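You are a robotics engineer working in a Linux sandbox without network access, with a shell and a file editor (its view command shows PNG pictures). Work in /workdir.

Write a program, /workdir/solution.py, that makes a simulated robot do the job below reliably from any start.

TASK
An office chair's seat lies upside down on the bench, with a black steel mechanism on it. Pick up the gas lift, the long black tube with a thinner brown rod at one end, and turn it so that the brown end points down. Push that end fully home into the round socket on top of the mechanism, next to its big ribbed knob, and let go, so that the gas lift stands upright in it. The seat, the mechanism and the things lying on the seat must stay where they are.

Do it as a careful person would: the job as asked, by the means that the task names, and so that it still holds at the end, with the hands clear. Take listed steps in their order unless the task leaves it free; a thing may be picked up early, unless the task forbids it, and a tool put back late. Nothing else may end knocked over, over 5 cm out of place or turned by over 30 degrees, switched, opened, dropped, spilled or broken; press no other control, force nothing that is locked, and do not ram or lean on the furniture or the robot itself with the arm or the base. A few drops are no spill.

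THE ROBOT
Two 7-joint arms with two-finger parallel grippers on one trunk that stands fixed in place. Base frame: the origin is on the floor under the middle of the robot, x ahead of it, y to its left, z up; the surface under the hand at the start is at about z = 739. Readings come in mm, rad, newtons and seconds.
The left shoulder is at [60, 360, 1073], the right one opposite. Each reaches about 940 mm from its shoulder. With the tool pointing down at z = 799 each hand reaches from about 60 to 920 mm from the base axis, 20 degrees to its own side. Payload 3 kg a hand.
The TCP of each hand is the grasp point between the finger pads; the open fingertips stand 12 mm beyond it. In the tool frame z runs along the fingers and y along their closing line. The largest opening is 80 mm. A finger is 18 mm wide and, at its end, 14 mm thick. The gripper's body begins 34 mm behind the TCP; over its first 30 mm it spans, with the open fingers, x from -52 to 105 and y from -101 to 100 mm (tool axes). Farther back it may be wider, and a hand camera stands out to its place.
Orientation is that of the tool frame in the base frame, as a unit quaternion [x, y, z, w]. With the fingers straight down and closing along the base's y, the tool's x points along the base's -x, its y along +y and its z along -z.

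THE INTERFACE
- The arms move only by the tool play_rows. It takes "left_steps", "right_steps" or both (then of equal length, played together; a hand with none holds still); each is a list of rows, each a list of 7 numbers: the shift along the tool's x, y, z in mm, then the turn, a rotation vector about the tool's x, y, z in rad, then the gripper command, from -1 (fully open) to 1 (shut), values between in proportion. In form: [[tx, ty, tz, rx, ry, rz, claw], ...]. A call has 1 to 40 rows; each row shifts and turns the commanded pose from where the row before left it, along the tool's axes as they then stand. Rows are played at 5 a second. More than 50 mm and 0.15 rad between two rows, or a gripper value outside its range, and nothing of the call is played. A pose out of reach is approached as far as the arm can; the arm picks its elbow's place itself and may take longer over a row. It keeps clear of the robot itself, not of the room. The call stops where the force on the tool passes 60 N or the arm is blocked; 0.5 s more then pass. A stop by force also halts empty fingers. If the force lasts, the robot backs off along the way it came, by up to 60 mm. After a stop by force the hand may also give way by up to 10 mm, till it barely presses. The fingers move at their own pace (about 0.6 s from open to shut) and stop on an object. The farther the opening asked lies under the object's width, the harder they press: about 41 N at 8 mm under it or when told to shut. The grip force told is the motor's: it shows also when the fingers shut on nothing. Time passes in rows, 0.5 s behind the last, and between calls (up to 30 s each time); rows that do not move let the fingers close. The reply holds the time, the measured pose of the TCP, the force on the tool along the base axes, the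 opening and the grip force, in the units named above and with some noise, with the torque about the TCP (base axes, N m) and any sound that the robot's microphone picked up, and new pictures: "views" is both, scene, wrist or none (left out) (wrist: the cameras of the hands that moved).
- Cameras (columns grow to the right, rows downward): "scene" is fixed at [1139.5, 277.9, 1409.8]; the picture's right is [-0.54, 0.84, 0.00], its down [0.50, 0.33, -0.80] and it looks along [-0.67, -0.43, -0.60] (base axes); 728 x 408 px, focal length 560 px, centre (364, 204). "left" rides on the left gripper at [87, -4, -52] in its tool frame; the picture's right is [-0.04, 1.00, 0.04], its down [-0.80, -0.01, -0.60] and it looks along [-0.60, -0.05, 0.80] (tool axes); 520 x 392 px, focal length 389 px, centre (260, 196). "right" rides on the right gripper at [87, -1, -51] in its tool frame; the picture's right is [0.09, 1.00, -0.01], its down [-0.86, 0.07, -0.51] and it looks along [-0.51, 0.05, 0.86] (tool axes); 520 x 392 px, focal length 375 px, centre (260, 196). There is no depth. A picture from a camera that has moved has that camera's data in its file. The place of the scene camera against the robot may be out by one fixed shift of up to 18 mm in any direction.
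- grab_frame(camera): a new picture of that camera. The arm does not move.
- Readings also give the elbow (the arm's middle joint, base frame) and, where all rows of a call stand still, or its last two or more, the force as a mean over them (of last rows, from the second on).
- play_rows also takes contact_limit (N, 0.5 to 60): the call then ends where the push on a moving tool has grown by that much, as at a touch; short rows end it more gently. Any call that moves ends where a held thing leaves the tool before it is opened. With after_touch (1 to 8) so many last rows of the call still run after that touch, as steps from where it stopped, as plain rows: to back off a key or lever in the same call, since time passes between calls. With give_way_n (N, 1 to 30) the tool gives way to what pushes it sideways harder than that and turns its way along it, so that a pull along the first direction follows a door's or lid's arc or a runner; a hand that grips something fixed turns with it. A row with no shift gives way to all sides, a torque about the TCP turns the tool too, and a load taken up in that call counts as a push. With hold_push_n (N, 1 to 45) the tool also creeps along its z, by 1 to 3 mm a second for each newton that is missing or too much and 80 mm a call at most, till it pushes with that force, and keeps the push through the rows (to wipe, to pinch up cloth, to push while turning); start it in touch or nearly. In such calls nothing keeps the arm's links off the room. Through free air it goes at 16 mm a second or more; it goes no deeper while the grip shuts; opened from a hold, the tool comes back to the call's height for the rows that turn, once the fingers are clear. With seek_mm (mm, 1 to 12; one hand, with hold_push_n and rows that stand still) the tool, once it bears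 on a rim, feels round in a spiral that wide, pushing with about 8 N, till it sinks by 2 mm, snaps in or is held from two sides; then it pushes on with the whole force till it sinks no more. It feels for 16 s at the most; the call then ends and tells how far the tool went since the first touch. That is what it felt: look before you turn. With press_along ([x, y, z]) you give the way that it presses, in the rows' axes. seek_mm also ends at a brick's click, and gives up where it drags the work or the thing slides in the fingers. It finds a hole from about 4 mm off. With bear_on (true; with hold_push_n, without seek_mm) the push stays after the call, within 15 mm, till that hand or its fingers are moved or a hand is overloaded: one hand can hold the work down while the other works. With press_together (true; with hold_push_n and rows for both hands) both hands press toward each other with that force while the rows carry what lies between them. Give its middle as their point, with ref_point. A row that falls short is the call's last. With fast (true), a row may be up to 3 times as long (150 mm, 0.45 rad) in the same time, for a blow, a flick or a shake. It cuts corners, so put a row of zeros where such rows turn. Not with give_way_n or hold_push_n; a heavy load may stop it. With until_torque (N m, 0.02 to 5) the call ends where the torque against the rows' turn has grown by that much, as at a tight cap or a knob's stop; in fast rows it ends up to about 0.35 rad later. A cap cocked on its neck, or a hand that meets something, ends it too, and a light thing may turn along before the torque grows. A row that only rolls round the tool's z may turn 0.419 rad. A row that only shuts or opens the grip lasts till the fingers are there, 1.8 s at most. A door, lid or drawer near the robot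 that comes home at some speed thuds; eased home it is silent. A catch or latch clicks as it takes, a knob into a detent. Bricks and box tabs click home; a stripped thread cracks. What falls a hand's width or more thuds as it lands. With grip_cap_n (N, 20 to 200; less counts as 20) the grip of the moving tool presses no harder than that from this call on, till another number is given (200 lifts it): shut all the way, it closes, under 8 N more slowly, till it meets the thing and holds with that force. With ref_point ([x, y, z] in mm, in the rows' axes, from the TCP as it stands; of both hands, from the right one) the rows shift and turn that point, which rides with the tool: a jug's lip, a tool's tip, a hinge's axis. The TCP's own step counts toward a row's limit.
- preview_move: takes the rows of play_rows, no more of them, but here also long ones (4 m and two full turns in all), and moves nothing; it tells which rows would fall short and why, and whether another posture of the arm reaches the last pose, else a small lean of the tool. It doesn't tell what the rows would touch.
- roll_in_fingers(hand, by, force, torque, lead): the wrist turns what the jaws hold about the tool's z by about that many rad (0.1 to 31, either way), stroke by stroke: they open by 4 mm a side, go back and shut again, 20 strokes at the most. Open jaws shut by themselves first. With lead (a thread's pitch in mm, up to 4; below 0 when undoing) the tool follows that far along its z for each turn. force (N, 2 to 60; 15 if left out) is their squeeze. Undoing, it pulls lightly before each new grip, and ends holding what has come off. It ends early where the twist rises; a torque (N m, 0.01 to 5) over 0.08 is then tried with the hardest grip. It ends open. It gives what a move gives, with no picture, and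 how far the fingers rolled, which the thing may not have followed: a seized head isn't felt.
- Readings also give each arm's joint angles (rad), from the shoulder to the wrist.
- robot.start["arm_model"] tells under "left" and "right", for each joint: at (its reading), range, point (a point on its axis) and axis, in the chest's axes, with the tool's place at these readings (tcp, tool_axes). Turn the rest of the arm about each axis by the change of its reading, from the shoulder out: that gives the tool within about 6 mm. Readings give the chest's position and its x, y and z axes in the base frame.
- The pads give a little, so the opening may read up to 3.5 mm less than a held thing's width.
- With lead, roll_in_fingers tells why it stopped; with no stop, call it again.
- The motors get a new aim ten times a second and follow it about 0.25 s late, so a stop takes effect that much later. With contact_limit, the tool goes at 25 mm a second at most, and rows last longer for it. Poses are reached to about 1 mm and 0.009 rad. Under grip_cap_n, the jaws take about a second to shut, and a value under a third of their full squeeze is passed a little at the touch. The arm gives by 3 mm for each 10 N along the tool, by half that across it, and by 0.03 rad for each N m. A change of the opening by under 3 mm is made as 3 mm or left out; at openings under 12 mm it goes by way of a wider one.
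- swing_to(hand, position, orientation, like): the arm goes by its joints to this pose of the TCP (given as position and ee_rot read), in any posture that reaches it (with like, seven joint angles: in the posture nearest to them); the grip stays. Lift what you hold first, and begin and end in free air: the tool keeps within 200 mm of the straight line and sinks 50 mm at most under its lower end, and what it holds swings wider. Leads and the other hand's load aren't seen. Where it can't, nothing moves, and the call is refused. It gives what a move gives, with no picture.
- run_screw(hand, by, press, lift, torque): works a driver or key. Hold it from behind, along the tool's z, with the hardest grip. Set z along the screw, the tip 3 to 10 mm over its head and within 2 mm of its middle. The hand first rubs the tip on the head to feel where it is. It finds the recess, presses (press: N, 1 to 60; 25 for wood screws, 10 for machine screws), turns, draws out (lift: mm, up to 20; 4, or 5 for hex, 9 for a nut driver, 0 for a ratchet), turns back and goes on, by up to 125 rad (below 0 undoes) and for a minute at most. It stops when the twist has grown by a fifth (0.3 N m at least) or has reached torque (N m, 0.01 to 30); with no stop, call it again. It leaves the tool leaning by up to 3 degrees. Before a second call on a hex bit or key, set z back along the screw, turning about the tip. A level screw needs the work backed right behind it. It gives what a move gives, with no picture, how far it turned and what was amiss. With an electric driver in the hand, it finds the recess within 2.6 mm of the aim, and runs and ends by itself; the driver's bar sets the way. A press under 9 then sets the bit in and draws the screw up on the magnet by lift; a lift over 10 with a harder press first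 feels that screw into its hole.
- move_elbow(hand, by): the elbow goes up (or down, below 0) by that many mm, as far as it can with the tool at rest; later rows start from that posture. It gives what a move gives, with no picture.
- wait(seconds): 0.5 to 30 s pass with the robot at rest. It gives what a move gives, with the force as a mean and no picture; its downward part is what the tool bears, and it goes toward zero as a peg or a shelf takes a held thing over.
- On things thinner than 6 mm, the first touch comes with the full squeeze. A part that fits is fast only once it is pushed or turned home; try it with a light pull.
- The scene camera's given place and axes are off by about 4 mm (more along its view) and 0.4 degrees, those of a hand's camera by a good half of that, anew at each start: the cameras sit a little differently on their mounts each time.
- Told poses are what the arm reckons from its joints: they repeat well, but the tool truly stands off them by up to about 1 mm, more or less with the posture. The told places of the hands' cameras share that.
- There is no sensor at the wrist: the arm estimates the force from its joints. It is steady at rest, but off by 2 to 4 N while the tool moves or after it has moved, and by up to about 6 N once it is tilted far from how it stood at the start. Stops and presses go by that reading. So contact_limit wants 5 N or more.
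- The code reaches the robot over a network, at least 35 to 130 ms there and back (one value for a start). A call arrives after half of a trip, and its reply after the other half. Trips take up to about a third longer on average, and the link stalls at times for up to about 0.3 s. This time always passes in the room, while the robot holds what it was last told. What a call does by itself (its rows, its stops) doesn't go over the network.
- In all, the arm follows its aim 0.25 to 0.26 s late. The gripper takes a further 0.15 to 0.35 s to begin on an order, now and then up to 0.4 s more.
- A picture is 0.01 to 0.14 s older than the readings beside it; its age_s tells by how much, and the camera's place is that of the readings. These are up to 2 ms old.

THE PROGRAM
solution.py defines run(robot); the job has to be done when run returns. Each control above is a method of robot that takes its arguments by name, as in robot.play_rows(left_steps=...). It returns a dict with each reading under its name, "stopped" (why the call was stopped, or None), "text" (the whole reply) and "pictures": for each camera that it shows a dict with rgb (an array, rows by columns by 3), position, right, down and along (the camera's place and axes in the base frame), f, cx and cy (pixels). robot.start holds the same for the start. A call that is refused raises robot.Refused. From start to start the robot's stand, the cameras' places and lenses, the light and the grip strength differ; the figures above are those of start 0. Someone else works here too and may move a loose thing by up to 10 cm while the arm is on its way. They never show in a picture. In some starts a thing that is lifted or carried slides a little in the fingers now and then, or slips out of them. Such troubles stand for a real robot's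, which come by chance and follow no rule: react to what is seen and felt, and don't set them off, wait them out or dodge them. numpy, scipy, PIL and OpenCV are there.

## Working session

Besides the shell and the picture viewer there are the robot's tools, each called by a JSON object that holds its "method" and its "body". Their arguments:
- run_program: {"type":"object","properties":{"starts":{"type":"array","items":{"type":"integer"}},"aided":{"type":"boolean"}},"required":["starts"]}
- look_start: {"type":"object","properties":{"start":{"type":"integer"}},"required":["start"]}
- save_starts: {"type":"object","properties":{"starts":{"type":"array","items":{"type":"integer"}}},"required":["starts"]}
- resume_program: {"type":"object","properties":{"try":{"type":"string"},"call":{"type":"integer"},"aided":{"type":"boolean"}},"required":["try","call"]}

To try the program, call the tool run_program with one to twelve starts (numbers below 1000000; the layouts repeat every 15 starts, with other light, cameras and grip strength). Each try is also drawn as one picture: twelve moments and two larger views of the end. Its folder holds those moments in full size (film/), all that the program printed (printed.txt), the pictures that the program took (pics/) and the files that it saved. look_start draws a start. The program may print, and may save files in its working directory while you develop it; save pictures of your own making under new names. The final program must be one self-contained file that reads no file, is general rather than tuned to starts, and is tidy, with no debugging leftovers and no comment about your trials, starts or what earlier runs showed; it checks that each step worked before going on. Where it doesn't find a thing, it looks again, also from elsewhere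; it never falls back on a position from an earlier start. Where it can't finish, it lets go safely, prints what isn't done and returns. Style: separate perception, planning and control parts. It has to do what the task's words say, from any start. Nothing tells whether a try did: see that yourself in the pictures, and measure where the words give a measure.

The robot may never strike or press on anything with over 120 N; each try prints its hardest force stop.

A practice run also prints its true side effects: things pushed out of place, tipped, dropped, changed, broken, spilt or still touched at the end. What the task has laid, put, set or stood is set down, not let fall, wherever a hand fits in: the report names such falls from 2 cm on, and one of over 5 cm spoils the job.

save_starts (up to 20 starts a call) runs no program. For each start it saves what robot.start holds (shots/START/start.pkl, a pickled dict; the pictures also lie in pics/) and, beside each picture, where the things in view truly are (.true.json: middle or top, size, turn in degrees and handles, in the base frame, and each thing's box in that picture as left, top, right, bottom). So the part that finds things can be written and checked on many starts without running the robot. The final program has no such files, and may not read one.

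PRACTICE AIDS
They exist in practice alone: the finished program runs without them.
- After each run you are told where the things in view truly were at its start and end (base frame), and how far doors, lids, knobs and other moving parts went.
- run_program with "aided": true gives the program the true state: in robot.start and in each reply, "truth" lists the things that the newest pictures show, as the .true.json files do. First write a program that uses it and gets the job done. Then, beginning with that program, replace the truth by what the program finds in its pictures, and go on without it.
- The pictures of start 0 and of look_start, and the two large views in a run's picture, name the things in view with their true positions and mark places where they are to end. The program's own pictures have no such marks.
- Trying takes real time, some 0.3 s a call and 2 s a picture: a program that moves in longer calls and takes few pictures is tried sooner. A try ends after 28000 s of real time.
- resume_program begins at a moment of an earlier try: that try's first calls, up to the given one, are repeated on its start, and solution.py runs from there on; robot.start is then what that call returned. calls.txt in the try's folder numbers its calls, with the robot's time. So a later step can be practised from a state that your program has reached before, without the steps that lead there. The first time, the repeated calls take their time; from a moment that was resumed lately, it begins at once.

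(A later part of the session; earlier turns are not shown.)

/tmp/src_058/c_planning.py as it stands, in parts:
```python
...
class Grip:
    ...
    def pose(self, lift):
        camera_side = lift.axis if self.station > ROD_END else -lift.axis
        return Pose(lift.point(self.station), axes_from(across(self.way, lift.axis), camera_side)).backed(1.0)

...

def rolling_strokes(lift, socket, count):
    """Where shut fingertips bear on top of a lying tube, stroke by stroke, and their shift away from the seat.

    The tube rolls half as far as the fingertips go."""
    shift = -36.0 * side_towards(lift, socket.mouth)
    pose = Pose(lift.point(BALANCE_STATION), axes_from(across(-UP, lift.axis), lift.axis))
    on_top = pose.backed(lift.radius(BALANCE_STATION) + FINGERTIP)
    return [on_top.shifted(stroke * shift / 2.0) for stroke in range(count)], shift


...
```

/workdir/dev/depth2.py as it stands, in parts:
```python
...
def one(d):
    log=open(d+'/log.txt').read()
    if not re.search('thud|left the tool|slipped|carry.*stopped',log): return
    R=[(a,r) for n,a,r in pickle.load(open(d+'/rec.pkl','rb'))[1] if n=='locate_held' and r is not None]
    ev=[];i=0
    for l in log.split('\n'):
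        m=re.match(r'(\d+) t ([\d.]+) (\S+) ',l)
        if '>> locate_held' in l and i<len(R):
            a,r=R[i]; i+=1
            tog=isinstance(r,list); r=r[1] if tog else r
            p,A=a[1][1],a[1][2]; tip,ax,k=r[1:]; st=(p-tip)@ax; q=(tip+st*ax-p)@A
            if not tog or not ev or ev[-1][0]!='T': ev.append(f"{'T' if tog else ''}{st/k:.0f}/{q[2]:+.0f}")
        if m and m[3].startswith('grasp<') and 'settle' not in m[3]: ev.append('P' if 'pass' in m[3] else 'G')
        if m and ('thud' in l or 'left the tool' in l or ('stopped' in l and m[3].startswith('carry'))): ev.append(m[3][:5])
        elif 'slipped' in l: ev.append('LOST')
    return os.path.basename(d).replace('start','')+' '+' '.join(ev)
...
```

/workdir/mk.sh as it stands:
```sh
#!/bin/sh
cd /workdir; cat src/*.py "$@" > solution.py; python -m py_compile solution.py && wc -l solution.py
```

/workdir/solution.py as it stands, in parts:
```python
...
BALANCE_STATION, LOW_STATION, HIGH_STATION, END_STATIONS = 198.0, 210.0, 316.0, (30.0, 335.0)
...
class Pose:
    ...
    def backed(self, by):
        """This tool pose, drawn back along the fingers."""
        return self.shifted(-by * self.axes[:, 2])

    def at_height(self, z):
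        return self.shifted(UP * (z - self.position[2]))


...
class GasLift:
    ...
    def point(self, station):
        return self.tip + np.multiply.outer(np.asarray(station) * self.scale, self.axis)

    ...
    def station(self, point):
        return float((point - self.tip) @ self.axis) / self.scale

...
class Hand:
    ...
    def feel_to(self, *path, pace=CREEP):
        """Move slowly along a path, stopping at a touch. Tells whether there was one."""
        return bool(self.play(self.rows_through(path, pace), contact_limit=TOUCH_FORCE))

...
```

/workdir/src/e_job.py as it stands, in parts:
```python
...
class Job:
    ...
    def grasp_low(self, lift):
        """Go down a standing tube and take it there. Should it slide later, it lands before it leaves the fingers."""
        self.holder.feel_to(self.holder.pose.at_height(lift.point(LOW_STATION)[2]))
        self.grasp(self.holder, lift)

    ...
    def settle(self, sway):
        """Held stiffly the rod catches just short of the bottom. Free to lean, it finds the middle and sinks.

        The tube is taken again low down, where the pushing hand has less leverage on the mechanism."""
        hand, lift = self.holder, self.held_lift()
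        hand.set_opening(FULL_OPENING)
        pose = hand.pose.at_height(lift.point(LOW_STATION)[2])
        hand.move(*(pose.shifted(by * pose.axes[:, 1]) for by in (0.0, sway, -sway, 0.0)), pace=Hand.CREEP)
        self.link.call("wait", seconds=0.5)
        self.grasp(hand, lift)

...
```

```bash
cd /workdir && sed -i "s/p,A=a\[1\]\[1\],a\[1\]\[2\]; /P=[x for x in a if isinstance(x,tuple) and x[0]=='pose']\n            if not P: continue\n            p,A=P[0][1:]; /" dev/depth2.py && python dev/depth2.py
```

```text
040_145 raise LOST raise LOST raise LOST carry
040_146 raise LOST check carry
040_154 carry
040_156 raise LOST raise LOST raise LOST carry
040_160 carry
040_161 raise LOST carry
040_162 raise LOST carry LOST
041_145 carry
042_139 carry LOST raise carry check LOST
043_211 carry
043_214 carry
043_215 carry raise LOST carry LOST
043_220 carry
043_221 carry LOST carry
044_223 raise carry LOST
044_227 carry carry
044_229 carry
044_235 carry
044_236 carry
045_211 G G G carry G
045_229 G renew G G G G G carry G put_b LOST
046_242 G G turn_ LOST G turn_ LOST G carry G
046_244 G G carry
046_250 G G carry
047_251 G G carry
047_259 G G carry
047_260 G LOST G carry LOST G
052_34 G P carry
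054_279 G turn_ LOST G 216/+5 205/+4 200/-1 P carry 262/+0 T267/-1
055_1000 G carry 316/+1 327/+1 327/+1 T325/+2
055_230 G 208/-3 carry LOST G turn_ LOST G 216/+1 210/+1 214/+4 P carry 279/-3 T289/-2
055_245 G check 247/+1 carry LOST G G 214/+3 T214/+6
055_278 G 205/+3 carry carry 176/+7 G 231/+9 235/+10 T230/+11
056_124 G 204/+1 206/+1 carry 356/+0 G 219/+3 210/+2 P carry 272/-3 T273/-4
056_215 G turn_ LOST G 201/+6 203/+6 carry 343/+6 G raise 328/+3 330/+1 G raise 328/+3 356/+1 G 207/-1 carry G
056_229 G G 213/+2 209/+2 P carry 276/+1 T276/+2
056_271 G 199/+3 199/+4 194/+1 P carry 257/-0 T259/-2
056_279 G G G 217/+0 carry G 219/+0 T212/-0
056_34 G 213/+2 206/+1 P carry 271/-1 T273/-1
063_139 G 194/+4 197/+5 196/+5 P carry LOST clear
063_34 G 211/+2 204/+0 P carry 269/-1 T272/-2
```

```bash
cd /workdir && for r in 055_start230 055_start245 047_start260 040_start162 044_start223 056_start34 056_start124; do echo == $r; grep -v "look \|preview" runs/$r/log.txt | grep -m1 -B1 -A5 "carry<.*stopped" | sed -e 's/ q \[[^]]*\]//' -e "s/{'contact_limit': 8.0}//" | cut -c1-190; done
```

```text
== 055_start230
    >> locate_held lift [ 730.84 -272.9   915.24] ax [-0.78  1.1  57.28] k 1.074
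51 t 67.6 carry<bring_to_socket play_ r  [ 772.3 -270.2 1139. ] F [0.6 0.4 5. ] w 53.7 thud stopped in row 8 (right hand): the force on the tool changed by as much as was asked; the commande
53 t 70.6 check_hold<carry play_ l  [ 701.9  336.6 1261.8] F [-2.3  0.6 -0.7] w 79.9   
56 t 72.1 check_hold<carry play_ l  [ 779.3  335.4 1191.6] F [-1.9  0.8  1.3] w 79.9   
59 t 73.5 check_hold<carry play_ l  [ 701.2  337.2 1157.7] F [-2.3  0.7 -1.4] w 79.9   
62 t 76.7 check_hold<carry play_ l  [ 431.   359.2 1254.8] F [-1.6  1.7  0.9] w 79.9   
!! TROUBLE the gas lift slipped out of the fingers
== 055_start245
80 t 105.0 clear_empty_hands play_ l  [ 429.8  359.3 1253.3] F [0.9 0.1 0.7] w 80.0   
83 t 107.1 carry<bring_to_socket play_ r  [ 741.2 -269.8 1182.6] F [-1.5 -4.2  6.6] w 49.5  stopped in row 4 (right hand): the force on the tool changed by as much as was asked; the commande
85 t 110.5 check_hold<carry play_ l  [ 676.4  340.4 1256.8] F [-0.1 -0.1  1.1] w 80.0   
88 t 112.3 check_hold<carry play_ l  [ 753.7  341.8 1185.9] F [0.4 0.1 1.3] w 80.0   
91 t 114.0 check_hold<carry play_ l  [ 676.5  340.4 1152.5] F [-1.   0.9  1.6] w 80.0   
94 t 117.5 check_hold<carry play_ l  [ 429.4  359.7 1253.1] F [1.8 0.2 1.5] w 80.0   
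!! TROUBLE the gas lift slipped out of the fingers
== 047_start260
    >> locate_held lift [ 732.56 -269.99  908.65] ax [ 0.2   0.19 57.3 ] k 1.064
105 t 139.0 carry<bring_to_socket play_ r  [ 801.2 -268.2 1250.1] F [-0.8  1.1  2.1] w 51.9 thud stopped in row 10 (right hand): the force on the tool changed by as much as was asked; the co
107 t 141.3 check_hold<carry play_ l  [ 407.    68.3 1277.3] F [0.6 0.8 2. ] w 80.0   
110 t 143.2 check_hold<carry play_ l  [ 460.2  185.5 1361.5] F [-0.4  0.1  0.9] w 80.0   
113 t 145.0 check_hold<carry play_ l  [ 387.9  314.3 1288.2] F [ 0.  -0.1  1.4] w 80.0   
116 t 147.9 check_hold<carry play_ l  [ 430.7  360.2 1253.9] F [-1.3 -0.8  2.3] w 80.0   
!! TROUBLE the gas lift slipped out of the fingers
== 040_start162
    >> locate_held lift [ 856.51 -272.9   829.31] ax [-7.13 -7.87 56.31] k 1.025
100 t 109.5 carry<carry play_ r  [ 817.4 -220.4 1047.7] F [1.2 2.  1.4] w 50.8 thud stopped in row 10 (right hand): the force on the tool changed by as much as was asked; the commanded pose 
101 t 111.3 carry<carry play_ r  [ 817.1 -220.1 1087.5] F [-0.1  1.1  3. ] w 0.0   
!! TROUBLE the gas lift slipped out of the fingers
102 t 112.9 clear_empty_hands wait r  [ 817.1 -220.2 1087.6] F [-0.2  1.   2.9] w 0.0   
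104 t 114.0 clear_empty_hands play_ l  [ 430.3  359.8 1253.1] F [ 0.6  0.2 -1. ] w 80.0   
105 t 115.7 clear_empty_hands play_ r  [ 817.2 -220.3 1087.5] F [-0.1  1.   2.9] w 67.6   
== 044_start223
    >> locate_held lift [ 778.41 -272.63  883.76] ax [ 0.46 -0.71 57.29] k 1.038
76 t 83.4 carry<carry play_ r  [ 778.1  -67.7 1242.3] F [-2.5  1.1  4.4] w 50.9 thud stopped in row 23 (right hand): the force on the tool changed by as much as was asked; the commanded pose
78 t 85.5 check_hold<carry play_ l  [ 434.9  101.2 1260.9] F [0.  1.4 1.2] w 80.2   
81 t 87.2 check_hold<carry play_ l  [ 487.9  208.2 1340.4] F [ 0.4 -1.2  0.5] w 80.2   
84 t 89.0 check_hold<carry play_ l  [ 415.7  327.6 1274.1] F [0.4 0.3 1.3] w 80.2   
87 t 91.3 check_hold<carry play_ l  [ 430.3  359.8 1253.4] F [0.9 0.2 1.5] w 80.2   
!! TROUBLE the gas lift slipped out of the fingers
== 056_start34
75 t 110.4 pass_over<bring_to_socket play_ r  [ 429.3 -359.4 1253.9] F [2.2 0.9 0.7] w 80.1   
77 t 123.2 carry<bring_to_socket play_ l  [ 803.6  118.7 1209.5] F [ 1.2  1.1 -8.2] w 53.2  stopped in row 33 (left hand): the force on the tool changed by as much as was asked; the commande
79 t 125.3 check_hold<carry play_ r  [ 432.3  -87.9 1268.1] F [ 0.7 -0.1  1.8] w 80.1   
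82 t 127.0 check_hold<carry play_ r  [ 482.5 -197.9 1348.6] F [ 2.   0.2 -0.6] w 80.1   
85 t 128.6 check_hold<carry play_ r  [ 410.5 -319.5 1280.6] F [ 2.8 -0.4 -0.7] w 80.1   
88 t 130.9 check_hold<carry play_ r  [ 430.1 -360.6 1253.3] F [ 1.6  0.3 -1.2] w 80.1   
    >> locate_held lift [804.14 121.88 916.31] ax [-0.06 -0.52 57.3 ] k 1.084
== 056_start124
    >> locate_held lift [ 913.14 -109.75  775.9 ] ax [ 0.26  0.28 57.3 ] k 0.930
65 t 72.2 carry<pass_over play_ r  [ 898.8 -105.3  969.3] F [-2.8 -3.7  0.5] w 47.9 thud stopped in row 4 (right hand): the force on the tool changed by as much as was asked; the commanded p
67 t 74.3 check_hold<carry play_ l  [ 426.9   94.5 1255.3] F [1.  1.1 0. ] w 79.9   
70 t 76.0 check_hold<carry play_ l  [ 483.1  207.4 1337.2] F [ 1.2 -0.1 -2.2] w 79.9   
73 t 77.7 check_hold<carry play_ l  [ 410.3  327.5 1265.4] F [2.4 1.2 0.4] w 79.9   
76 t 79.8 check_hold<carry play_ l  [ 430.5  360.  1252.9] F [ 0.4  2.8 -2.6] w 79.9   
    >> locate_held lift [ 896.53 -105.53  638.58] ax [ 0.47  0.06 57.3 ] k 0.930
```

```bash
cd /workdir && python - <<'E'
p='src/c_planning.py'; s=open(p).read()
s=s.replace('''def rolling_strokes(''','''def low_pose(lift, pose):
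    """This pose of open fingers round a standing tube, moved down it and with the tube in the middle of the pads."""
    beyond_middle = (lift.point(lift.station(pose.position)) - pose.position) @ pose.axes[:, 2]
    return pose.backed(-beyond_middle).at_height(lift.point(LOW_STATION)[2])


def rolling_strokes(''')
open(p,'w').write(s)
p='src/e_job.py'; s=open(p).read()
a='self.holder.feel_to(self.holder.pose.at_height(lift.point(LOW_STATION)[2]))'
b='pose = hand.pose.at_height(lift.point(LOW_STATION)[2])'
assert a in s and b in s
s=s.replace(a,'self.holder.feel_to(low_pose(lift, self.holder.pose))').replace(b,'pose = low_pose(lift, hand.pose)')
open(p,'w').write(s)
E
./mk.sh; awk 'length>120' solution.py | wc -l
```

```text
1452 solution.py
0
```

{"method": "run_program", "body": {"starts": [312,313,314,315,317,318,319,320,321,322,323,324]}}

```text
start 312: the program ran to its end; ended at 128 s after 92 calls; force stops 0; side effects: none; picture: runs/064_start312/film.png
truly, at the start (base frame, mm): tilt housing middle [742.0, 198.0, 757.0], turned to -0.0 degrees (shut 0.0, open 10.0); tilt tension knob middle [700.0, 195.0, 808.0], turned to 0.0 degrees (shut 0.0, open 720.0); seat height lever middle [792.0, 2.0, 771.0], turned to -0.0 degrees (shut 0.0, open 9.0); gas lift middle [735.0, -115.0, 680.0], turned -90.0 degrees; gas lift outer tube middle [563.0, -114.0, 680.0], slid to -0.0 (shut 0.0, open 95.0); machine screw middle [731.0, 277.0, 732.0], turned 84.0 degrees; machine screw middle [655.0, 143.0, 738.0], turned -86.0 degrees; long cross-head screwdriver middle [649.0, 88.0, 739.0], turned -10.0 degrees; chair tilt mechanism middle [761.0, 199.0, 747.0], turned -86.0 degrees; chair seat middle [755.0, 198.0, 698.0], turned -86.0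 degrees; sponge middle [904.0, -360.0, 673.0]
truly, at the end (base frame, mm): tilt housing middle [742.0, 198.0, 757.0], turned to -0.0 degrees (shut 0.0, open 10.0); gas lift outer tube middle [783.0, 200.0, 1028.0], slid to -0.0 (shut 0.0, open 95.0); gas lift middle [783.0, 200.0, 856.0], turned 169.0 degrees; tilt tension knob middle [700.0, 195.0, 808.0], turned to 0.0 degrees (shut 0.0, open 720.0); seat height lever middle [792.0, 2.0, 771.0], turned to -0.0 degrees (shut 0.0, open 9.0); long cross-head screwdriver middle [649.0, 88.0, 739.0], turned -10.0 degrees; chair tilt mechanism middle [761.0, 199.0, 747.0], turned -86.0 degrees; machine screw middle [731.0, 277.0, 732.0], turned 84.0 degrees; chair seat middle [755.0, 198.0, 698.0], turned -86.0 degrees; left-hand loop armrest middle [812.0, 671.0, 711.0], turned 116.0 degrees
truly, parts that move: tilt housing turns from 0 (shut) to 10 (open) degrees: -0 at the start, -0 to -0 on the way, -0 at the end; tilt tension knob turns from 0 (shut) to 720 (open) degrees: 0 at the start, 0 to 0 on the way, 0 at the end; seat height lever turns from 0 (shut) to 9 (open) degrees: -0 at the start, -0 to -0 on the way, -0 at the end; gas lift outer tube slides from 0 (shut) to 95 (open) mm: -0 at the start, -0 to -0 on the way, -0 at the end; castor wheel turns from 0 (shut) to 360 (open) degrees: 0 at the start, 0 to 0 on the way, 0 at the end; castor wheel turns from 0 (shut) to 360 (open) degrees: 0 at the start, 0 to 0 on the way, 0 at the end; castor wheel turns from 0 (shut) to 360 (open) degrees: 0 at the start, 0 to 0 on the way, 0 at the end
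Done: the gas lift stands in the socket, pushed home.

start 313: the program ran to its end; ended at 457 s after 404 calls; force stops 0; side effects: none; picture: runs/064_start313/film.png
truly, at the start (base frame, mm): tilt housing middle [733.0, 73.0, 836.0], turned to -0.0 degrees (shut 0.0, open 10.0); tilt tension knob middle [687.0, 76.0, 891.0], turned to 0.0 degrees (shut 0.0, open 720.0); machine screw middle [732.0, 161.0, 809.0], turned 76.0 degrees; machine screw middle [631.0, 26.0, 814.0], turned -94.0 degrees; seat height lever middle [761.0, -146.0, 851.0], turned to -0.0 degrees (shut 0.0, open 9.0); chair tilt mechanism middle [753.0, 72.0, 824.0], turned -94.0 degrees; long cross-head screwdriver middle [617.0, -33.0, 816.0], turned -18.0 degrees; gas lift outer tube middle [502.0, -261.0, 752.0], slid to -0.0 (shut 0.0, open 104.0); chair seat middle [747.0, 71.0, 771.0], turned -94.0 degrees; gas lift middle [690.0, -273.0, 752.0], turned -94.0 degrees
truly, at the end (base frame, mm): tilt housing middle [733.0, 74.0, 836.0], turned to -0.0 degrees (shut 0.0, open 10.0)
truly, parts that move: tilt housing turns from 0 (shut) to 10 (open) degrees: -0 at the start, -0 to -0 on the way, -0 at the end; tilt tension knob turns from 0 (shut) to 720 (open) degrees: 0 at the start, 0 to 0 on the way, 0 at the end; seat height lever turns from 0 (shut) to 9 (open) degrees: -0 at the start, -0 to -0 on the way, -0 at the end; gas lift outer tube slides from 0 (shut) to 104 (open) mm: -0 at the start, -0 to -0 on the way, -0 at the end; castor wheel turns from 0 (shut) to 360 (open) degrees: 0 at the start, 0 to 0 on the way, 0 at the end; castor wheel turns from 0 (shut) to 360 (open) degrees: 0 at the start, 0 to 0 on the way, 0 at the end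; castor wheel turns from 0 (shut) to 360 (open) degrees: 0 at the start, 0 to 0 on the way, 0 at the end
Setback: the gas lift slipped out of the fingers.
Setback: the fingers met something on their way round the tube.
Setback: the fingers met something on their way round the tube.
Setback: the fingers met something on their way round the tube.
Setback: the fingers met something on their way round the tube.
Setback: the fingers met something on their way round the tube.
Setback: the fingers met something on their way round the tube.
Not done: the gas lift is not home in the socket.

start 314: the program ran to its end; ended at 130 s after 86 calls; force stops 0; side effects: none; picture: runs/064_start314/film.png
truly, at the start (base frame, mm): tilt housing middle [712.0, 88.0, 857.0], turned to -0.0 degrees (shut 0.0, open 10.0); tilt tension knob middle [665.0, 90.0, 914.0], turned to 0.0 degrees (shut 0.0, open 720.0); gas lift outer tube middle [760.0, -277.0, 1034.0], slid to -0.0 (shut 0.0, open 107.0); machine screw middle [711.0, 178.0, 829.0], turned 76.0 degrees; machine screw middle [609.0, 39.0, 835.0], turned -93.0 degrees; chair tilt mechanism middle [733.0, 87.0, 845.0], turned -93.0 degrees; seat height lever middle [742.0, -136.0, 872.0], turned to -0.0 degrees (shut 0.0, open 9.0); gas lift middle [760.0, -277.0, 840.0], turned -88.0 degrees; long cross-head screwdriver middle [595.0, -21.0, 837.0], turned -18.0 degrees; chair seat middle [728.0, 86.0, 790.0], turned -93.0 degrees
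truly, at the end (base frame, mm): tilt housing middle [712.0, 88.0, 857.0], turned to -0.0 degrees (shut 0.0, open 10.0); gas lift outer tube middle [759.0, 85.0, 1161.0], slid to -0.0 (shut 0.0, open 107.0); gas lift middle [759.0, 85.0, 967.0], turned -28.0 degrees; tilt tension knob middle [665.0, 91.0, 914.0], turned to 0.0 degrees (shut 0.0, open 720.0); machine screw middle [609.0, 39.0, 835.0], turned -93.0 degrees; long cross-head screwdriver middle [595.0, -21.0, 837.0], turned -18.0 degrees; machine screw middle [711.0, 178.0, 829.0], turned 76.0 degrees; chair tilt mechanism middle [734.0, 87.0, 845.0], turned -93.0 degrees; seat height lever middle [742.0, -136.0, 872.0], turned to -0.0 degrees (shut 0.0, open 9.0); chair seat middle [728.0, 86.0, 790.0], turned -93.0 degrees
truly, parts that move: tilt housing turns from 0 (shut) to 10 (open) degrees: -0 at the start, -0 to -0 on the way, -0 at the end; tilt tension knob turns from 0 (shut) to 720 (open) degrees: 0 at the start, 0 to 0 on the way, 0 at the end; gas lift outer tube slides from 0 (shut) to 107 (open) mm: -0 at the start, -0 to -0 on the way, -0 at the end; seat height lever turns from 0 (shut) to 9 (open) degrees: -0 at the start, -0 to -0 on the way, -0 at the end; castor wheel turns from 0 (shut) to 360 (open) degrees: 0 at the start, 0 to 0 on the way, 0 at the end
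Done: the gas lift stands in the socket, pushed home.

start 315: the program ran to its end; ended at 138 s after 94 calls; force stops 0; side effects: none; picture: runs/064_start315/film.png
truly, at the start (base frame, mm): tilt housing middle [739.0, 71.0, 852.0], turned to -0.0 degrees (shut 0.0, open 10.0); tilt tension knob middle [693.0, 76.0, 908.0], turned to 0.0 degrees (shut 0.0, open 720.0); gas lift outer tube middle [777.0, -290.0, 1028.0], slid to -0.0 (shut 0.0, open 106.0); machine screw middle [634.0, 29.0, 830.0], turned -97.0 degrees; machine screw middle [744.0, 160.0, 824.0], turned 73.0 degrees; chair tilt mechanism middle [760.0, 68.0, 840.0], turned -97.0 degrees; long cross-head screwdriver middle [616.0, -30.0, 832.0], turned -21.0 degrees; seat height lever middle [755.0, -154.0, 867.0], turned to -0.0 degrees (shut 0.0, open 9.0); chair seat middle [754.0, 68.0, 785.0], turned -97.0 degrees; gas lift middle [777.0, -290.0, 835.0], turned -98.0 degrees; oil can middle [561.0, -615.0, 838.0], turned 106.0 degrees
truly, at the end (base frame, mm): tilt housing middle [739.0, 70.0, 852.0], turned to -0.0 degrees (shut 0.0, open 10.0); gas lift outer tube middle [785.0, 65.0, 1154.0], slid to -0.0 (shut 0.0, open 106.0); gas lift middle [785.0, 65.0, 962.0], turned -39.0 degrees; tilt tension knob middle [693.0, 76.0, 908.0], turned to 0.0 degrees (shut 0.0, open 720.0); machine screw middle [634.0, 29.0, 830.0], turned -97.0 degrees; long cross-head screwdriver middle [616.0, -30.0, 832.0], turned -21.0 degrees; chair tilt mechanism middle [760.0, 68.0, 840.0], turned -97.0 degrees; machine screw middle [744.0, 160.0, 824.0], turned 73.0 degrees; seat height lever middle [754.0, -154.0, 867.0], turned to -0.0 degrees (shut 0.0, open 9.0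); chair seat middle [754.0, 68.0, 785.0], turned -97.0 degrees
truly, parts that move: tilt housing turns from 0 (shut) to 10 (open) degrees: -0 at the start, -0 to -0 on the way, -0 at the end; tilt tension knob turns from 0 (shut) to 720 (open) degrees: 0 at the start, 0 to 0 on the way, 0 at the end; gas lift outer tube slides from 0 (shut) to 106 (open) mm: -0 at the start, -0 to -0 on the way, -0 at the end; seat height lever turns from 0 (shut) to 9 (open) degrees: -0 at the start, -0 to -0 on the way, -0 at the end; castor wheel turns from 0 (shut) to 360 (open) degrees: 0 at the start, 0 to 0 on the way, 0 at the end
Done: the gas lift stands in the socket, pushed home.

start 317: the program ran to its end; ended at 124 s after 89 calls; force stops 0; side effects: none; picture: runs/064_start317/film.png
truly, at the start (base frame, mm): tilt housing middle [757.0, 146.0, 758.0], turned to -0.0 degrees (shut 0.0, open 10.0); gas lift outer tube middle [566.0, -151.0, 683.0], slid to -0.0 (shut 0.0, open 93.0); tilt tension knob middle [716.0, 146.0, 808.0], turned to 0.0 degrees (shut 0.0, open 720.0); gas lift middle [735.0, -163.0, 683.0], turned -94.0 degrees; seat height lever middle [791.0, -50.0, 772.0], turned to -0.0 degrees (shut 0.0, open 9.0); machine screw middle [753.0, 224.0, 734.0], turned 79.0 degrees; machine screw middle [669.0, 99.0, 739.0], turned -91.0 degrees; long cross-head screwdriver middle [658.0, 46.0, 741.0], turned -15.0 degrees; chair tilt mechanism middle [776.0, 145.0, 748.0], turned -91.0 degrees; sponge middle [827.0, -390.0, 674.0]; scrubbing brush middle [755.0, -515.0, 702.0], turned -88.0 degrees; chair seat middle [771.0, 145.0, 700.0], turned -91.0 degrees
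truly, at the end (base frame, mm): tilt housing middle [757.0, 146.0, 758.0], turned to -0.0 degrees (shut 0.0, open 10.0); gas lift outer tube middle [799.0, 145.0, 1025.0], slid to -0.0 (shut 0.0, open 93.0); gas lift middle [799.0, 145.0, 855.0], turned 176.0 degrees; seat height lever middle [792.0, -50.0, 772.0], turned to -0.0 degrees (shut 0.0, open 9.0); tilt tension knob middle [716.0, 146.0, 808.0], turned to 0.0 degrees (shut 0.0, open 720.0); long cross-head screwdriver middle [658.0, 46.0, 741.0], turned -15.0 degrees; machine screw middle [669.0, 99.0, 739.0], turned -91.0 degrees; chair tilt mechanism middle [776.0, 146.0, 748.0], turned -91.0 degrees; machine screw middle [753.0, 224.0, 734.0], turned 79.0 degrees; chair seat middle [771.0, 145.0, 700.0], turned -91.0 degrees; left-hand loop armrest middle [864.0, 606.0, 713.0], turned 111.0 degrees
truly, parts that move: tilt housing turns from 0 (shut) to 10 (open) degrees: -0 at the start, -0 to -0 on the way, -0 at the end; gas lift outer tube slides from 0 (shut) to 93 (open) mm: -0 at the start, -0 to -0 on the way, -0 at the end; tilt tension knob turns from 0 (shut) to 720 (open) degrees: 0 at the start, 0 to 0 on the way, 0 at the end; seat height lever turns from 0 (shut) to 9 (open) degrees: -0 at the start, -0 to -0 on the way, -0 at the end; castor wheel turns from 0 (shut) to 360 (open) degrees: 0 at the start, 0 to 0 on the way, 0 at the end; castor wheel turns from 0 (shut) to 360 (open) degrees: 0 at the start, 0 to 0 on the way, 0 at the end
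Done: the gas lift stands in the socket, pushed home.

start 318: the program ran to its end; ended at 125 s after 87 calls; force stops 0; side effects: none; picture: runs/064_start318/film.png
truly, at the start (base frame, mm): tilt housing middle [730.0, 104.0, 867.0], turned to -0.0 degrees (shut 0.0, open 10.0); tilt tension knob middle [683.0, 108.0, 924.0], turned to 0.0 degrees (shut 0.0, open 720.0); machine screw middle [624.0, 59.0, 845.0], turned -96.0 degrees; gas lift outer tube middle [759.0, -257.0, 1045.0], slid to -0.0 (shut 0.0, open 107.0); machine screw middle [733.0, 194.0, 839.0], turned 74.0 degrees; chair tilt mechanism middle [751.0, 101.0, 855.0], turned -96.0 degrees; long cross-head screwdriver middle [607.0, -1.0, 847.0], turned -20.0 degrees; chair seat middle [745.0, 101.0, 800.0], turned -96.0 degrees; seat height lever middle [751.0, -123.0, 883.0], turned to -0.0 degrees (shut 0.0, open 9.0); lid middle [743.0, -433.0, 979.0], turned 3.0 degrees; gas lift middle [759.0, -257.0, 850.0], turned -95.0 degrees; oil can middle [540.0, -405.0, 853.0], turned 104.0 degrees
truly, at the end (base frame, mm): tilt housing middle [730.0, 103.0, 867.0], turned to -0.0 degrees (shut 0.0, open 10.0); gas lift outer tube middle [777.0, 98.0, 1173.0], slid to -0.0 (shut 0.0, open 107.0); gas lift middle [777.0, 98.0, 978.0], turned -40.0 degrees; tilt tension knob middle [683.0, 107.0, 924.0], turned to 0.0 degrees (shut 0.0, open 720.0); machine screw middle [624.0, 59.0, 845.0], turned -96.0 degrees; long cross-head screwdriver middle [607.0, -1.0, 847.0], turned -20.0 degrees; machine screw middle [733.0, 194.0, 839.0], turned 74.0 degrees; chair tilt mechanism middle [751.0, 101.0, 855.0], turned -96.0 degrees; seat height lever middle [750.0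, -124.0, 883.0], turned to -0.0 degrees (shut 0.0, open 9.0); chair seat middle [745.0, 101.0, 800.0], turned -96.0 degrees
truly, parts that move: tilt housing turns from 0 (shut) to 10 (open) degrees: -0 at the start, -0 to -0 on the way, -0 at the end; tilt tension knob turns from 0 (shut) to 720 (open) degrees: 0 at the start, 0 to 0 on the way, 0 at the end; gas lift outer tube slides from 0 (shut) to 107 (open) mm: -0 at the start, -0 to -0 on the way, -0 at the end; seat height lever turns from 0 (shut) to 9 (open) degrees: -0 at the start, -0 to -0 on the way, -0 at the end; castor wheel turns from 0 (shut) to 360 (open) degrees: 0 at the start, 0 to 0 on the way, 0 at the end
Done: the gas lift stands in the socket, pushed home.

start 319: the program ran to its end; ended at 192 s after 137 calls; force stops 0; side effects: none; picture: runs/064_start319/film.png
truly, at the start (base frame, mm): tilt housing middle [817.0, 191.0, 740.0], turned to -0.0 degrees (shut 0.0, open 10.0); tilt tension knob middle [776.0, 187.0, 789.0], turned to 0.0 degrees (shut 0.0, open 720.0); machine screw middle [733.0, 136.0, 721.0], turned -85.0 degrees; machine screw middle [805.0, 268.0, 716.0], turned 84.0 degrees; chair tilt mechanism middle [835.0, 192.0, 730.0], turned -85.0 degrees; long cross-head screwdriver middle [728.0, 82.0, 723.0], turned -10.0 degrees; chair seat middle [830.0, 191.0, 682.0], turned -85.0 degrees; gas lift outer tube middle [660.0, -114.0, 665.0], slid to -0.0 (shut 0.0, open 93.0); seat height lever middle [869.0, 1.0, 753.0], turned to -0.0 degrees (shut 0.0, open 9.0)
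truly, at the end (base frame, mm): tilt housing middle [818.0, 191.0, 740.0], turned to -0.0 degrees (shut 0.0, open 10.0); gas lift outer tube middle [858.0, 194.0, 1005.0], slid to -0.0 (shut 0.0, open 93.0); gas lift middle [858.0, 194.0, 836.0], turned -137.0 degrees; tilt tension knob middle [777.0, 187.0, 789.0], turned to 0.0 degrees (shut 0.0, open 720.0); machine screw middle [805.0, 268.0, 716.0], turned 84.0 degrees; machine screw middle [733.0, 136.0, 721.0], turned -85.0 degrees; chair tilt mechanism middle [836.0, 192.0, 730.0], turned -85.0 degrees; long cross-head screwdriver middle [728.0, 82.0, 723.0], turned -10.0 degrees; chair seat middle [830.0, 191.0, 682.0], turned -85.0 degrees; seat height lever middle [870.0, 1.0, 753.0], turned to -0.0 degrees (shut 0.0, open 9.0)
truly, parts that move: tilt housing turns from 0 (shut) to 10 (open) degrees: -0 at the start, -0 to -0 on the way, -0 at the end; tilt tension knob turns from 0 (shut) to 720 (open) degrees: 0 at the start, 0 to 0 on the way, 0 at the end; gas lift outer tube slides from 0 (shut) to 93 (open) mm: -0 at the start, -0 to -0 on the way, -0 at the end; seat height lever turns from 0 (shut) to 9 (open) degrees: -0 at the start, -0 to -0 on the way, -0 at the end; castor wheel turns from 0 (shut) to 360 (open) degrees: 0 at the start, 0 to 0 on the way, 0 at the end; castor wheel turns from 0 (shut) to 360 (open) degrees: 0 at the start, 0 to 0 on the way, 0 at the end; castor wheel turns from 0 (shut) to 360 (open) degrees: 0 at the start, 0 to 0 on the way, 0 at the end
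Done: the gas lift stands in the socket, pushed home.

start 320: the program ran to its end; ended at 177 s after 131 calls; force stops 0; side effects: none; picture: runs/064_start320/film.png
truly, at the start (base frame, mm): tilt housing middle [753.0, 88.0, 761.0], turned to -0.0 degrees (shut 0.0, open 10.0); tilt tension knob middle [712.0, 93.0, 810.0], turned to 0.0 degrees (shut 0.0, open 720.0); machine screw middle [757.0, 167.0, 737.0], turned 73.0 degrees; machine screw middle [660.0, 51.0, 742.0], turned -97.0 degrees; chair tilt mechanism middle [771.0, 86.0, 751.0], turned -97.0 degrees; chair seat middle [766.0, 86.0, 702.0], turned -97.0 degrees; long cross-head screwdriver middle [644.0, -1.0, 744.0], turned -21.0 degrees; seat height lever middle [767.0, -109.0, 775.0], turned to -0.0 degrees (shut 0.0, open 9.0); gas lift outer tube middle [536.0, -202.0, 685.0], slid to -0.0 (shut 0.0, open 93.0); gas lift middle [706.0, -209.0, 685.0], turned -92.0 degrees; sponge middle [699.0, -431.0, 677.0]
truly, at the end (base frame, mm): tilt housing middle [754.0, 88.0, 761.0], turned to -0.0 degrees (shut 0.0, open 10.0); gas lift outer tube middle [794.0, 84.0, 1027.0], slid to -0.0 (shut 0.0, open 93.0); gas lift middle [794.0, 84.0, 858.0], turned -178.0 degrees; seat height lever middle [767.0, -109.0, 775.0], turned to -0.0 degrees (shut 0.0, open 9.0); tilt tension knob middle [713.0, 93.0, 810.0], turned to 0.0 degrees (shut 0.0, open 720.0); long cross-head screwdriver middle [644.0, -1.0, 744.0], turned -21.0 degrees; machine screw middle [660.0, 51.0, 742.0], turned -97.0 degrees; chair tilt mechanism middle [772.0, 86.0, 751.0], turned -97.0 degrees; machine screw middle [757.0, 167.0, 737.0], turned 73.0 degrees; chair seat middle [766.0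, 86.0, 702.0], turned -97.0 degrees
truly, parts that move: tilt housing turns from 0 (shut) to 10 (open) degrees: -0 at the start, -0 to -0 on the way, -0 at the end; tilt tension knob turns from 0 (shut) to 720 (open) degrees: 0 at the start, 0 to 0 on the way, 0 at the end; seat height lever turns from 0 (shut) to 9 (open) degrees: -0 at the start, -0 to -0 on the way, -0 at the end; gas lift outer tube slides from 0 (shut) to 93 (open) mm: -0 at the start, -0 to -0 on the way, -0 at the end; castor wheel turns from 0 (shut) to 360 (open) degrees: 0 at the start, 0 to 0 on the way, 0 at the end; castor wheel turns from 0 (shut) to 360 (open) degrees: 0 at the start, 0 to 0 on the way, 0 at the end
Setback: the gas lift is no longer where it was seen.
Done: the gas lift stands in the socket, pushed home.

start 321: the simulator could not run this start; take another

start 322: the program ran to its end; ended at 188 s after 129 calls; force stops 0; side effects: none; picture: runs/064_start322/film.png
truly, at the start (base frame, mm): tilt housing middle [673.0, 187.0, 866.0], turned to -0.0 degrees (shut 0.0, open 10.0); gas lift outer tube middle [762.0, -163.0, 1043.0], slid to -0.0 (shut 0.0, open 107.0); tilt tension knob middle [625.0, 186.0, 923.0], turned to 0.0 degrees (shut 0.0, open 720.0); machine screw middle [574.0, 129.0, 844.0], turned -88.0 degrees; machine screw middle [663.0, 277.0, 838.0], turned 82.0 degrees; gas lift middle [762.0, -163.0, 849.0], turned -88.0 degrees; oil can middle [602.0, -346.0, 852.0], turned 95.0 degrees; chair tilt mechanism middle [694.0, 188.0, 854.0], turned -88.0 degrees; seat height lever middle [723.0, -34.0, 881.0], turned to -0.0 degrees (shut 0.0, open 9.0); long cross-head screwdriver middle [565.0, 67.0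, 846.0], turned -12.0 degrees; chair seat middle [688.0, 187.0, 799.0], turned -88.0 degrees; sponge middle [798.0, -397.0, 770.0]
truly, at the end (base frame, mm): tilt housing middle [673.0, 187.0, 866.0], turned to -0.0 degrees (shut 0.0, open 10.0); gas lift outer tube middle [720.0, 189.0, 1171.0], slid to -0.0 (shut 0.0, open 107.0); gas lift middle [720.0, 189.0, 977.0], turned -32.0 degrees; tilt tension knob middle [626.0, 185.0, 923.0], turned to 0.0 degrees (shut 0.0, open 720.0); machine screw middle [574.0, 129.0, 844.0], turned -88.0 degrees; machine screw middle [663.0, 277.0, 838.0], turned 82.0 degrees; long cross-head screwdriver middle [565.0, 67.0, 846.0], turned -12.0 degrees; chair tilt mechanism middle [694.0, 188.0, 854.0], turned -88.0 degrees; seat height lever middle [724.0, -34.0, 881.0], turned to -0.0 degrees (shut 0.0, open 9.0); chair seat middle [688.0, 187.0, 799.0], turned -88.0 degrees
truly, parts that move: tilt housing turns from 0 (shut) to 10 (open) degrees: -0 at the start, -0 to -0 on the way, -0 at the end; gas lift outer tube slides from 0 (shut) to 107 (open) mm: -0 at the start, -0 to -0 on the way, -0 at the end; tilt tension knob turns from 0 (shut) to 720 (open) degrees: 0 at the start, 0 to 0 on the way, 0 at the end; seat height lever turns from 0 (shut) to 9 (open) degrees: -0 at the start, -0 to -0 on the way, -0 at the end; castor wheel turns from 0 (shut) to 360 (open) degrees: 0 at the start, 0 to 0 on the way, 0 at the end
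Setback: the gas lift did not come up with the fingers.
Done: the gas lift stands in the socket, pushed home.

start 323: the program ran to its end; ended at 126 s after 88 calls; force stops 0; side effects: none; picture: runs/064_start323/film.png
truly, at the start (base frame, mm): tilt housing middle [724.0, 52.0, 859.0], turned to -0.0 degrees (shut 0.0, open 10.0); tilt tension knob middle [677.0, 56.0, 916.0], turned to 0.0 degrees (shut 0.0, open 720.0); gas lift outer tube middle [766.0, -297.0, 1036.0], slid to -0.0 (shut 0.0, open 107.0); machine screw middle [725.0, 141.0, 831.0], turned 75.0 degrees; machine screw middle [619.0, 6.0, 837.0], turned -95.0 degrees; chair tilt mechanism middle [745.0, 50.0, 847.0], turned -95.0 degrees; seat height lever middle [748.0, -173.0, 875.0], turned to -0.0 degrees (shut 0.0, open 9.0); kitchen roll middle [596.0, -456.0, 869.0], turned -85.0 degrees; chair seat middle [739.0, 50.0, 793.0], turned -95.0 degrees; long cross-head screwdriver middle [604.0, -54.0, 840.0], turned -19.0 degrees; gas lift middle [766.0, -297.0, 842.0], turned -99.0 degrees
truly, at the end (base frame, mm): tilt housing middle [724.0, 51.0, 859.0], turned to -0.0 degrees (shut 0.0, open 10.0); gas lift outer tube middle [770.0, 47.0, 1163.0], slid to -0.0 (shut 0.0, open 107.0); gas lift middle [770.0, 47.0, 970.0], turned -40.0 degrees; tilt tension knob middle [677.0, 55.0, 916.0], turned to 0.0 degrees (shut 0.0, open 720.0); machine screw middle [619.0, 6.0, 837.0], turned -95.0 degrees; long cross-head screwdriver middle [604.0, -54.0, 840.0], turned -19.0 degrees; machine screw middle [725.0, 141.0, 831.0], turned 75.0 degrees; chair tilt mechanism middle [745.0, 49.0, 847.0], turned -95.0 degrees; seat height lever middle [747.0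, -174.0, 875.0], turned to -0.0 degrees (shut 0.0, open 9.0); chair seat middle [739.0, 50.0, 793.0], turned -95.0 degrees
truly, parts that move: tilt housing turns from 0 (shut) to 10 (open) degrees: -0 at the start, -0 to -0 on the way, -0 at the end; tilt tension knob turns from 0 (shut) to 720 (open) degrees: 0 at the start, 0 to 0 on the way, 0 at the end; gas lift outer tube slides from 0 (shut) to 107 (open) mm: -0 at the start, -0 to -0 on the way, -0 at the end; seat height lever turns from 0 (shut) to 9 (open) degrees: -0 at the start, -0 to -0 on the way, -0 at the end; castor wheel turns from 0 (shut) to 360 (open) degrees: 0 at the start, 0 to 0 on the way, 0 at the end
Done: the gas lift stands in the socket, pushed home.

start 324: the program ran to its end; ended at 117 s after 78 calls; force stops 0; side effects: none; picture: runs/064_start324/film.png
truly, at the start (base frame, mm): tilt housing middle [685.0, 135.0, 864.0], turned to -0.0 degrees (shut 0.0, open 10.0); gas lift outer tube middle [726.0, -226.0, 1040.0], slid to -0.0 (shut 0.0, open 106.0); tilt tension knob middle [639.0, 138.0, 920.0], turned to 0.0 degrees (shut 0.0, open 720.0); machine screw middle [583.0, 86.0, 842.0], turned -93.0 degrees; seat height lever middle [716.0, -88.0, 879.0], turned to -0.0 degrees (shut 0.0, open 9.0); gas lift middle [726.0, -226.0, 847.0], turned -90.0 degrees; machine screw middle [684.0, 224.0, 836.0], turned 77.0 degrees; long cross-head screwdriver middle [569.0, 26.0, 845.0], turned -17.0 degrees; chair tilt mechanism middle [707.0, 134.0, 852.0], turned -93.0 degrees; chair seat middle [701.0, 134.0, 797.0], turned -93.0 degrees; mug middle [567.0, -387.0, 802.0], turned -173.0 degrees
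truly, at the end (base frame, mm): tilt housing middle [686.0, 135.0, 864.0], turned to -0.0 degrees (shut 0.0, open 10.0); gas lift outer tube middle [732.0, 133.0, 1167.0], slid to -0.0 (shut 0.0, open 106.0); gas lift middle [732.0, 133.0, 974.0], turned -27.0 degrees; tilt tension knob middle [639.0, 138.0, 920.0], turned to 0.0 degrees (shut 0.0, open 720.0); long cross-head screwdriver middle [569.0, 26.0, 845.0], turned -17.0 degrees; machine screw middle [684.0, 224.0, 836.0], turned 77.0 degrees; chair tilt mechanism middle [707.0, 134.0, 852.0], turned -93.0 degrees; seat height lever middle [716.0, -88.0, 879.0], turned to -0.0 degrees (shut 0.0, open 9.0); chair seat middle [701.0, 134.0, 797.0], turned -93.0 degrees
truly, parts that move: tilt housing turns from 0 (shut) to 10 (open) degrees: -0 at the start, -0 to -0 on the way, -0 at the end; gas lift outer tube slides from 0 (shut) to 106 (open) mm: -0 at the start, -0 to -0 on the way, -0 at the end; tilt tension knob turns from 0 (shut) to 720 (open) degrees: 0 at the start, 0 to 0 on the way, 0 at the end; seat height lever turns from 0 (shut) to 9 (open) degrees: -0 at the start, -0 to -0 on the way, -0 at the end; castor wheel turns from 0 (shut) to 360 (open) degrees: 0 at the start, 0 to 0 on the way, 0 at the end
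Done: the gas lift stands in the socket, pushed home.
```

View /workdir/runs/064_start313/film.png

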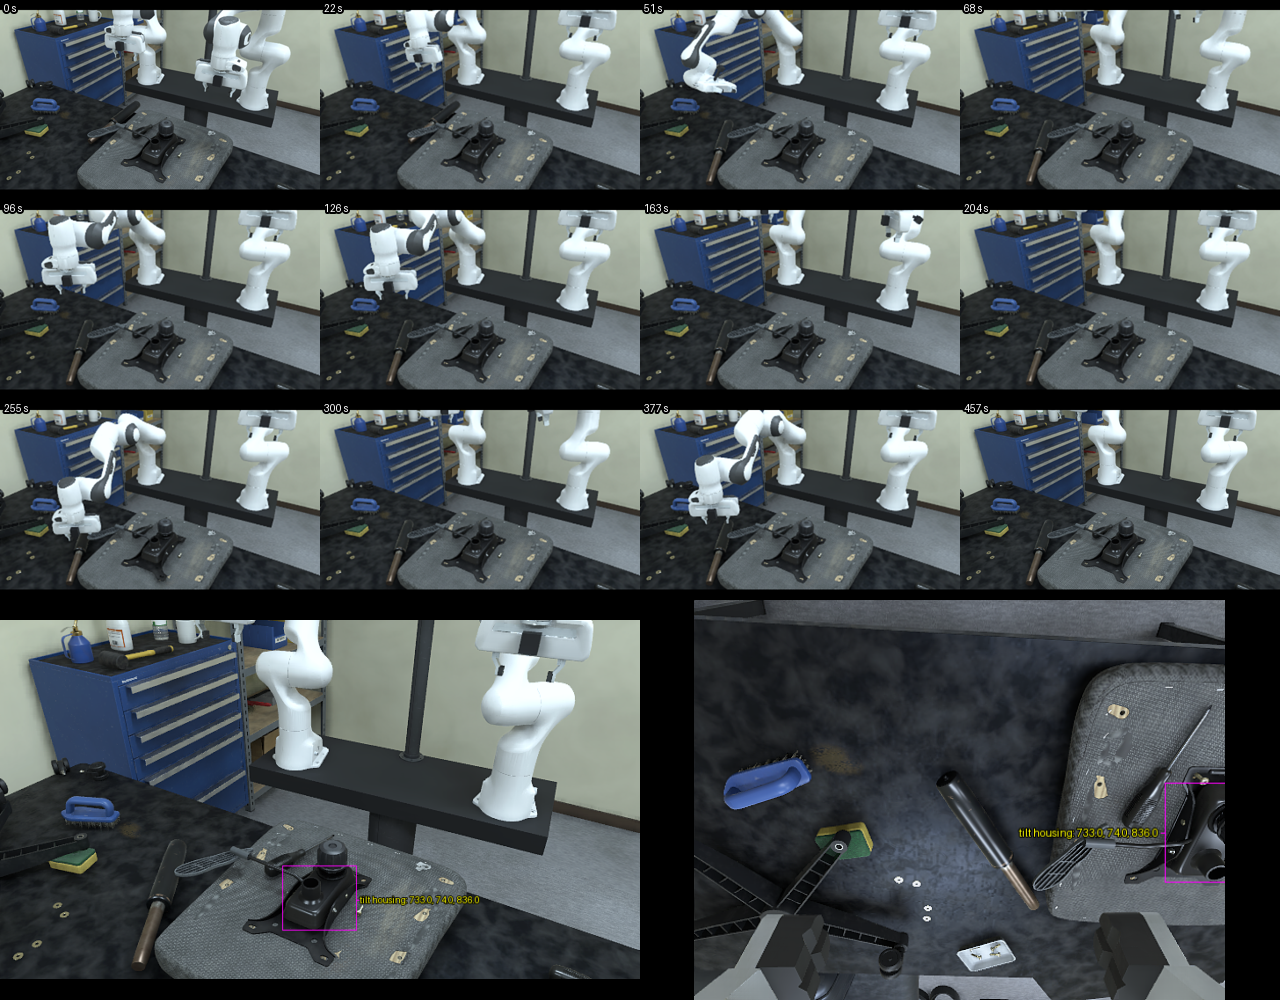

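```bash
cd /workdir && cp solution.py /tmp/solution_064.py && cp -r src /tmp/src_064 && grep -v "preview" runs/064_start313/calls.txt | sed -n 20,110p | awk '{printf "%s:%s:%s  ",$1,$2,substr($4,1,4)}'; echo; ls runs/064_start313/pics/*.png | head -50 | xargs -n1 basename | tr '\n' ' '
```

```text
28:29.9:play  29:29.9:grab  30:33.1:play  31:33.2:grab  32:36.6:play  33:38.3:play  34:39.5:play  36:44.4:play  37:46.0:wait  39:47.0:play  40:48.7:play  41:50.9:play  42:52.8:play  44:56.5:play  45:57.4:play  46:58.4:play  48:60.4:play  49:60.4:grab  51:62.2:play  52:62.2:grab  54:63.8:play  55:63.9:grab  57:65.9:play  58:65.9:grab  60:67.5:play  61:67.6:grab  63:69.3:play  64:69.4:grab  66:73.8:play  67:73.8:grab  69:75.8:play  70:75.8:grab  72:77.5:play  73:77.5:grab  75:79.3:play  76:79.4:grab  78:81.4:play  79:81.4:grab  81:83.2:play  82:83.3:grab  84:92.8:play  88:96.0:play  89:97.1:play  90:100.2:play  91:100.2:grab  92:104.3:play  93:104.4:grab  94:107.7:play  95:107.7:grab  96:109.4:play  97:110.6:play  98:112.5:play  99:113.5:play  100:115.4:play  101:116.4:play  102:118.9:play  103:120.0:play  104:121.6:play  105:123.5:play  106:125.0:wait  108:126.0:play  110:129.2:play  111:130.1:play  112:131.1:play  114:133.2:play  115:133.2:grab  117:134.8:play  118:134.9:grab  120:136.6:play  121:136.7:grab  123:138.7:play  124:138.7:grab  126:140.3:play  127:140.4:grab  129:142.0:play  130:142.0:grab  132:146.6:play  133:146.7:grab  135:148.7:play  136:148.7:grab  138:150.3:play  139:150.4:grab  141:152.2:play  142:152.2:grab  144:154.2:play  145:154.3:grab  147:155.9:play  148:155.9:grab  150:164.9:play  154:168.1:play  155:169.6:play  
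000_left.png 000_right.png 000_scene.png 005_right.png 009_right.png 012_right.png 015_left.png 019_left.png 022_left.png 031_right.png 034_right.png 036_right.png 058_right.png 062_right.png 065_right.png 068_left.png 072_left.png 075_left.png 079_right.png 082_right.png 085_right.png 089_left.png 092_left.png 095_left.png 106_right.png 109_right.png 111_right.png 135_right.png 138_right.png 141_right.png 144_left.png 148_left.png 151_left.png 154_right.png 158_right.png 161_right.png 164_left.png 167_left.png 170_left.png 181_right.png 183_right.png 185_right.png 208_right.png 211_right.png 214_right.png 217_left.png 220_left.png 224_left.png 227_right.png 230_right.png 
```

```bash
cd /workdir && cat > dev/res_short.py <<'E'

MOST_SETBACKS=2
E
./mk.sh dev/wrap.py dev/res_short.py
```

```text
1526 solution.py
```

{"method": "resume_program", "body": {"try": "064_start313", "call": 44, "aided": true}}

```text
start 313: the program ran to its end; ended at 207 s after 125 calls; force stops 0; side effects: none; picture: runs/065_start313/film.png
truly, at the start (base frame, mm): tilt housing middle [733.0, 73.0, 836.0], turned to -0.0 degrees (shut 0.0, open 10.0); tilt tension knob middle [687.0, 76.0, 891.0], turned to 0.0 degrees (shut 0.0, open 720.0); machine screw middle [732.0, 161.0, 809.0], turned 76.0 degrees; machine screw middle [631.0, 26.0, 814.0], turned -94.0 degrees; seat height lever middle [761.0, -146.0, 851.0], turned to -0.0 degrees (shut 0.0, open 9.0); chair tilt mechanism middle [753.0, 72.0, 824.0], turned -94.0 degrees; long cross-head screwdriver middle [617.0, -33.0, 816.0], turned -18.0 degrees; gas lift outer tube middle [502.0, -261.0, 752.0], slid to -0.0 (shut 0.0, open 104.0); chair seat middle [747.0, 71.0, 771.0], turned -94.0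 degrees; gas lift middle [690.0, -273.0, 752.0], turned -94.0 degrees
truly, at the end (base frame, mm): tilt housing middle [732.0, 75.0, 836.0], turned to -0.0 degrees (shut 0.0, open 10.0)
truly, parts that move: tilt housing turns from 0 (shut) to 10 (open) degrees: -0 at the start, -0 to -0 on the way, -0 at the end; tilt tension knob turns from 0 (shut) to 720 (open) degrees: 0 at the start, 0 to 0 on the way, 0 at the end; seat height lever turns from 0 (shut) to 9 (open) degrees: -0 at the start, -0 to -0 on the way, -0 at the end; gas lift outer tube slides from 0 (shut) to 104 (open) mm: -0 at the start, -0 to -0 on the way, -0 at the end; castor wheel turns from 0 (shut) to 360 (open) degrees: 0 at the start, 0 to 0 on the way, 0 at the end; castor wheel turns from 0 (shut) to 360 (open) degrees: 0 at the start, 0 to 0 on the way, 0 at the end; castor wheel turns from 0 (shut) to 360 (open) degrees: 0 at the start, 0 to 0 on the way, 0 at the end
Setback: the fingers met something on their way round the tube.
Setback: the fingers met something on their way round the tube.
Not done: the gas lift is not home in the socket.
```

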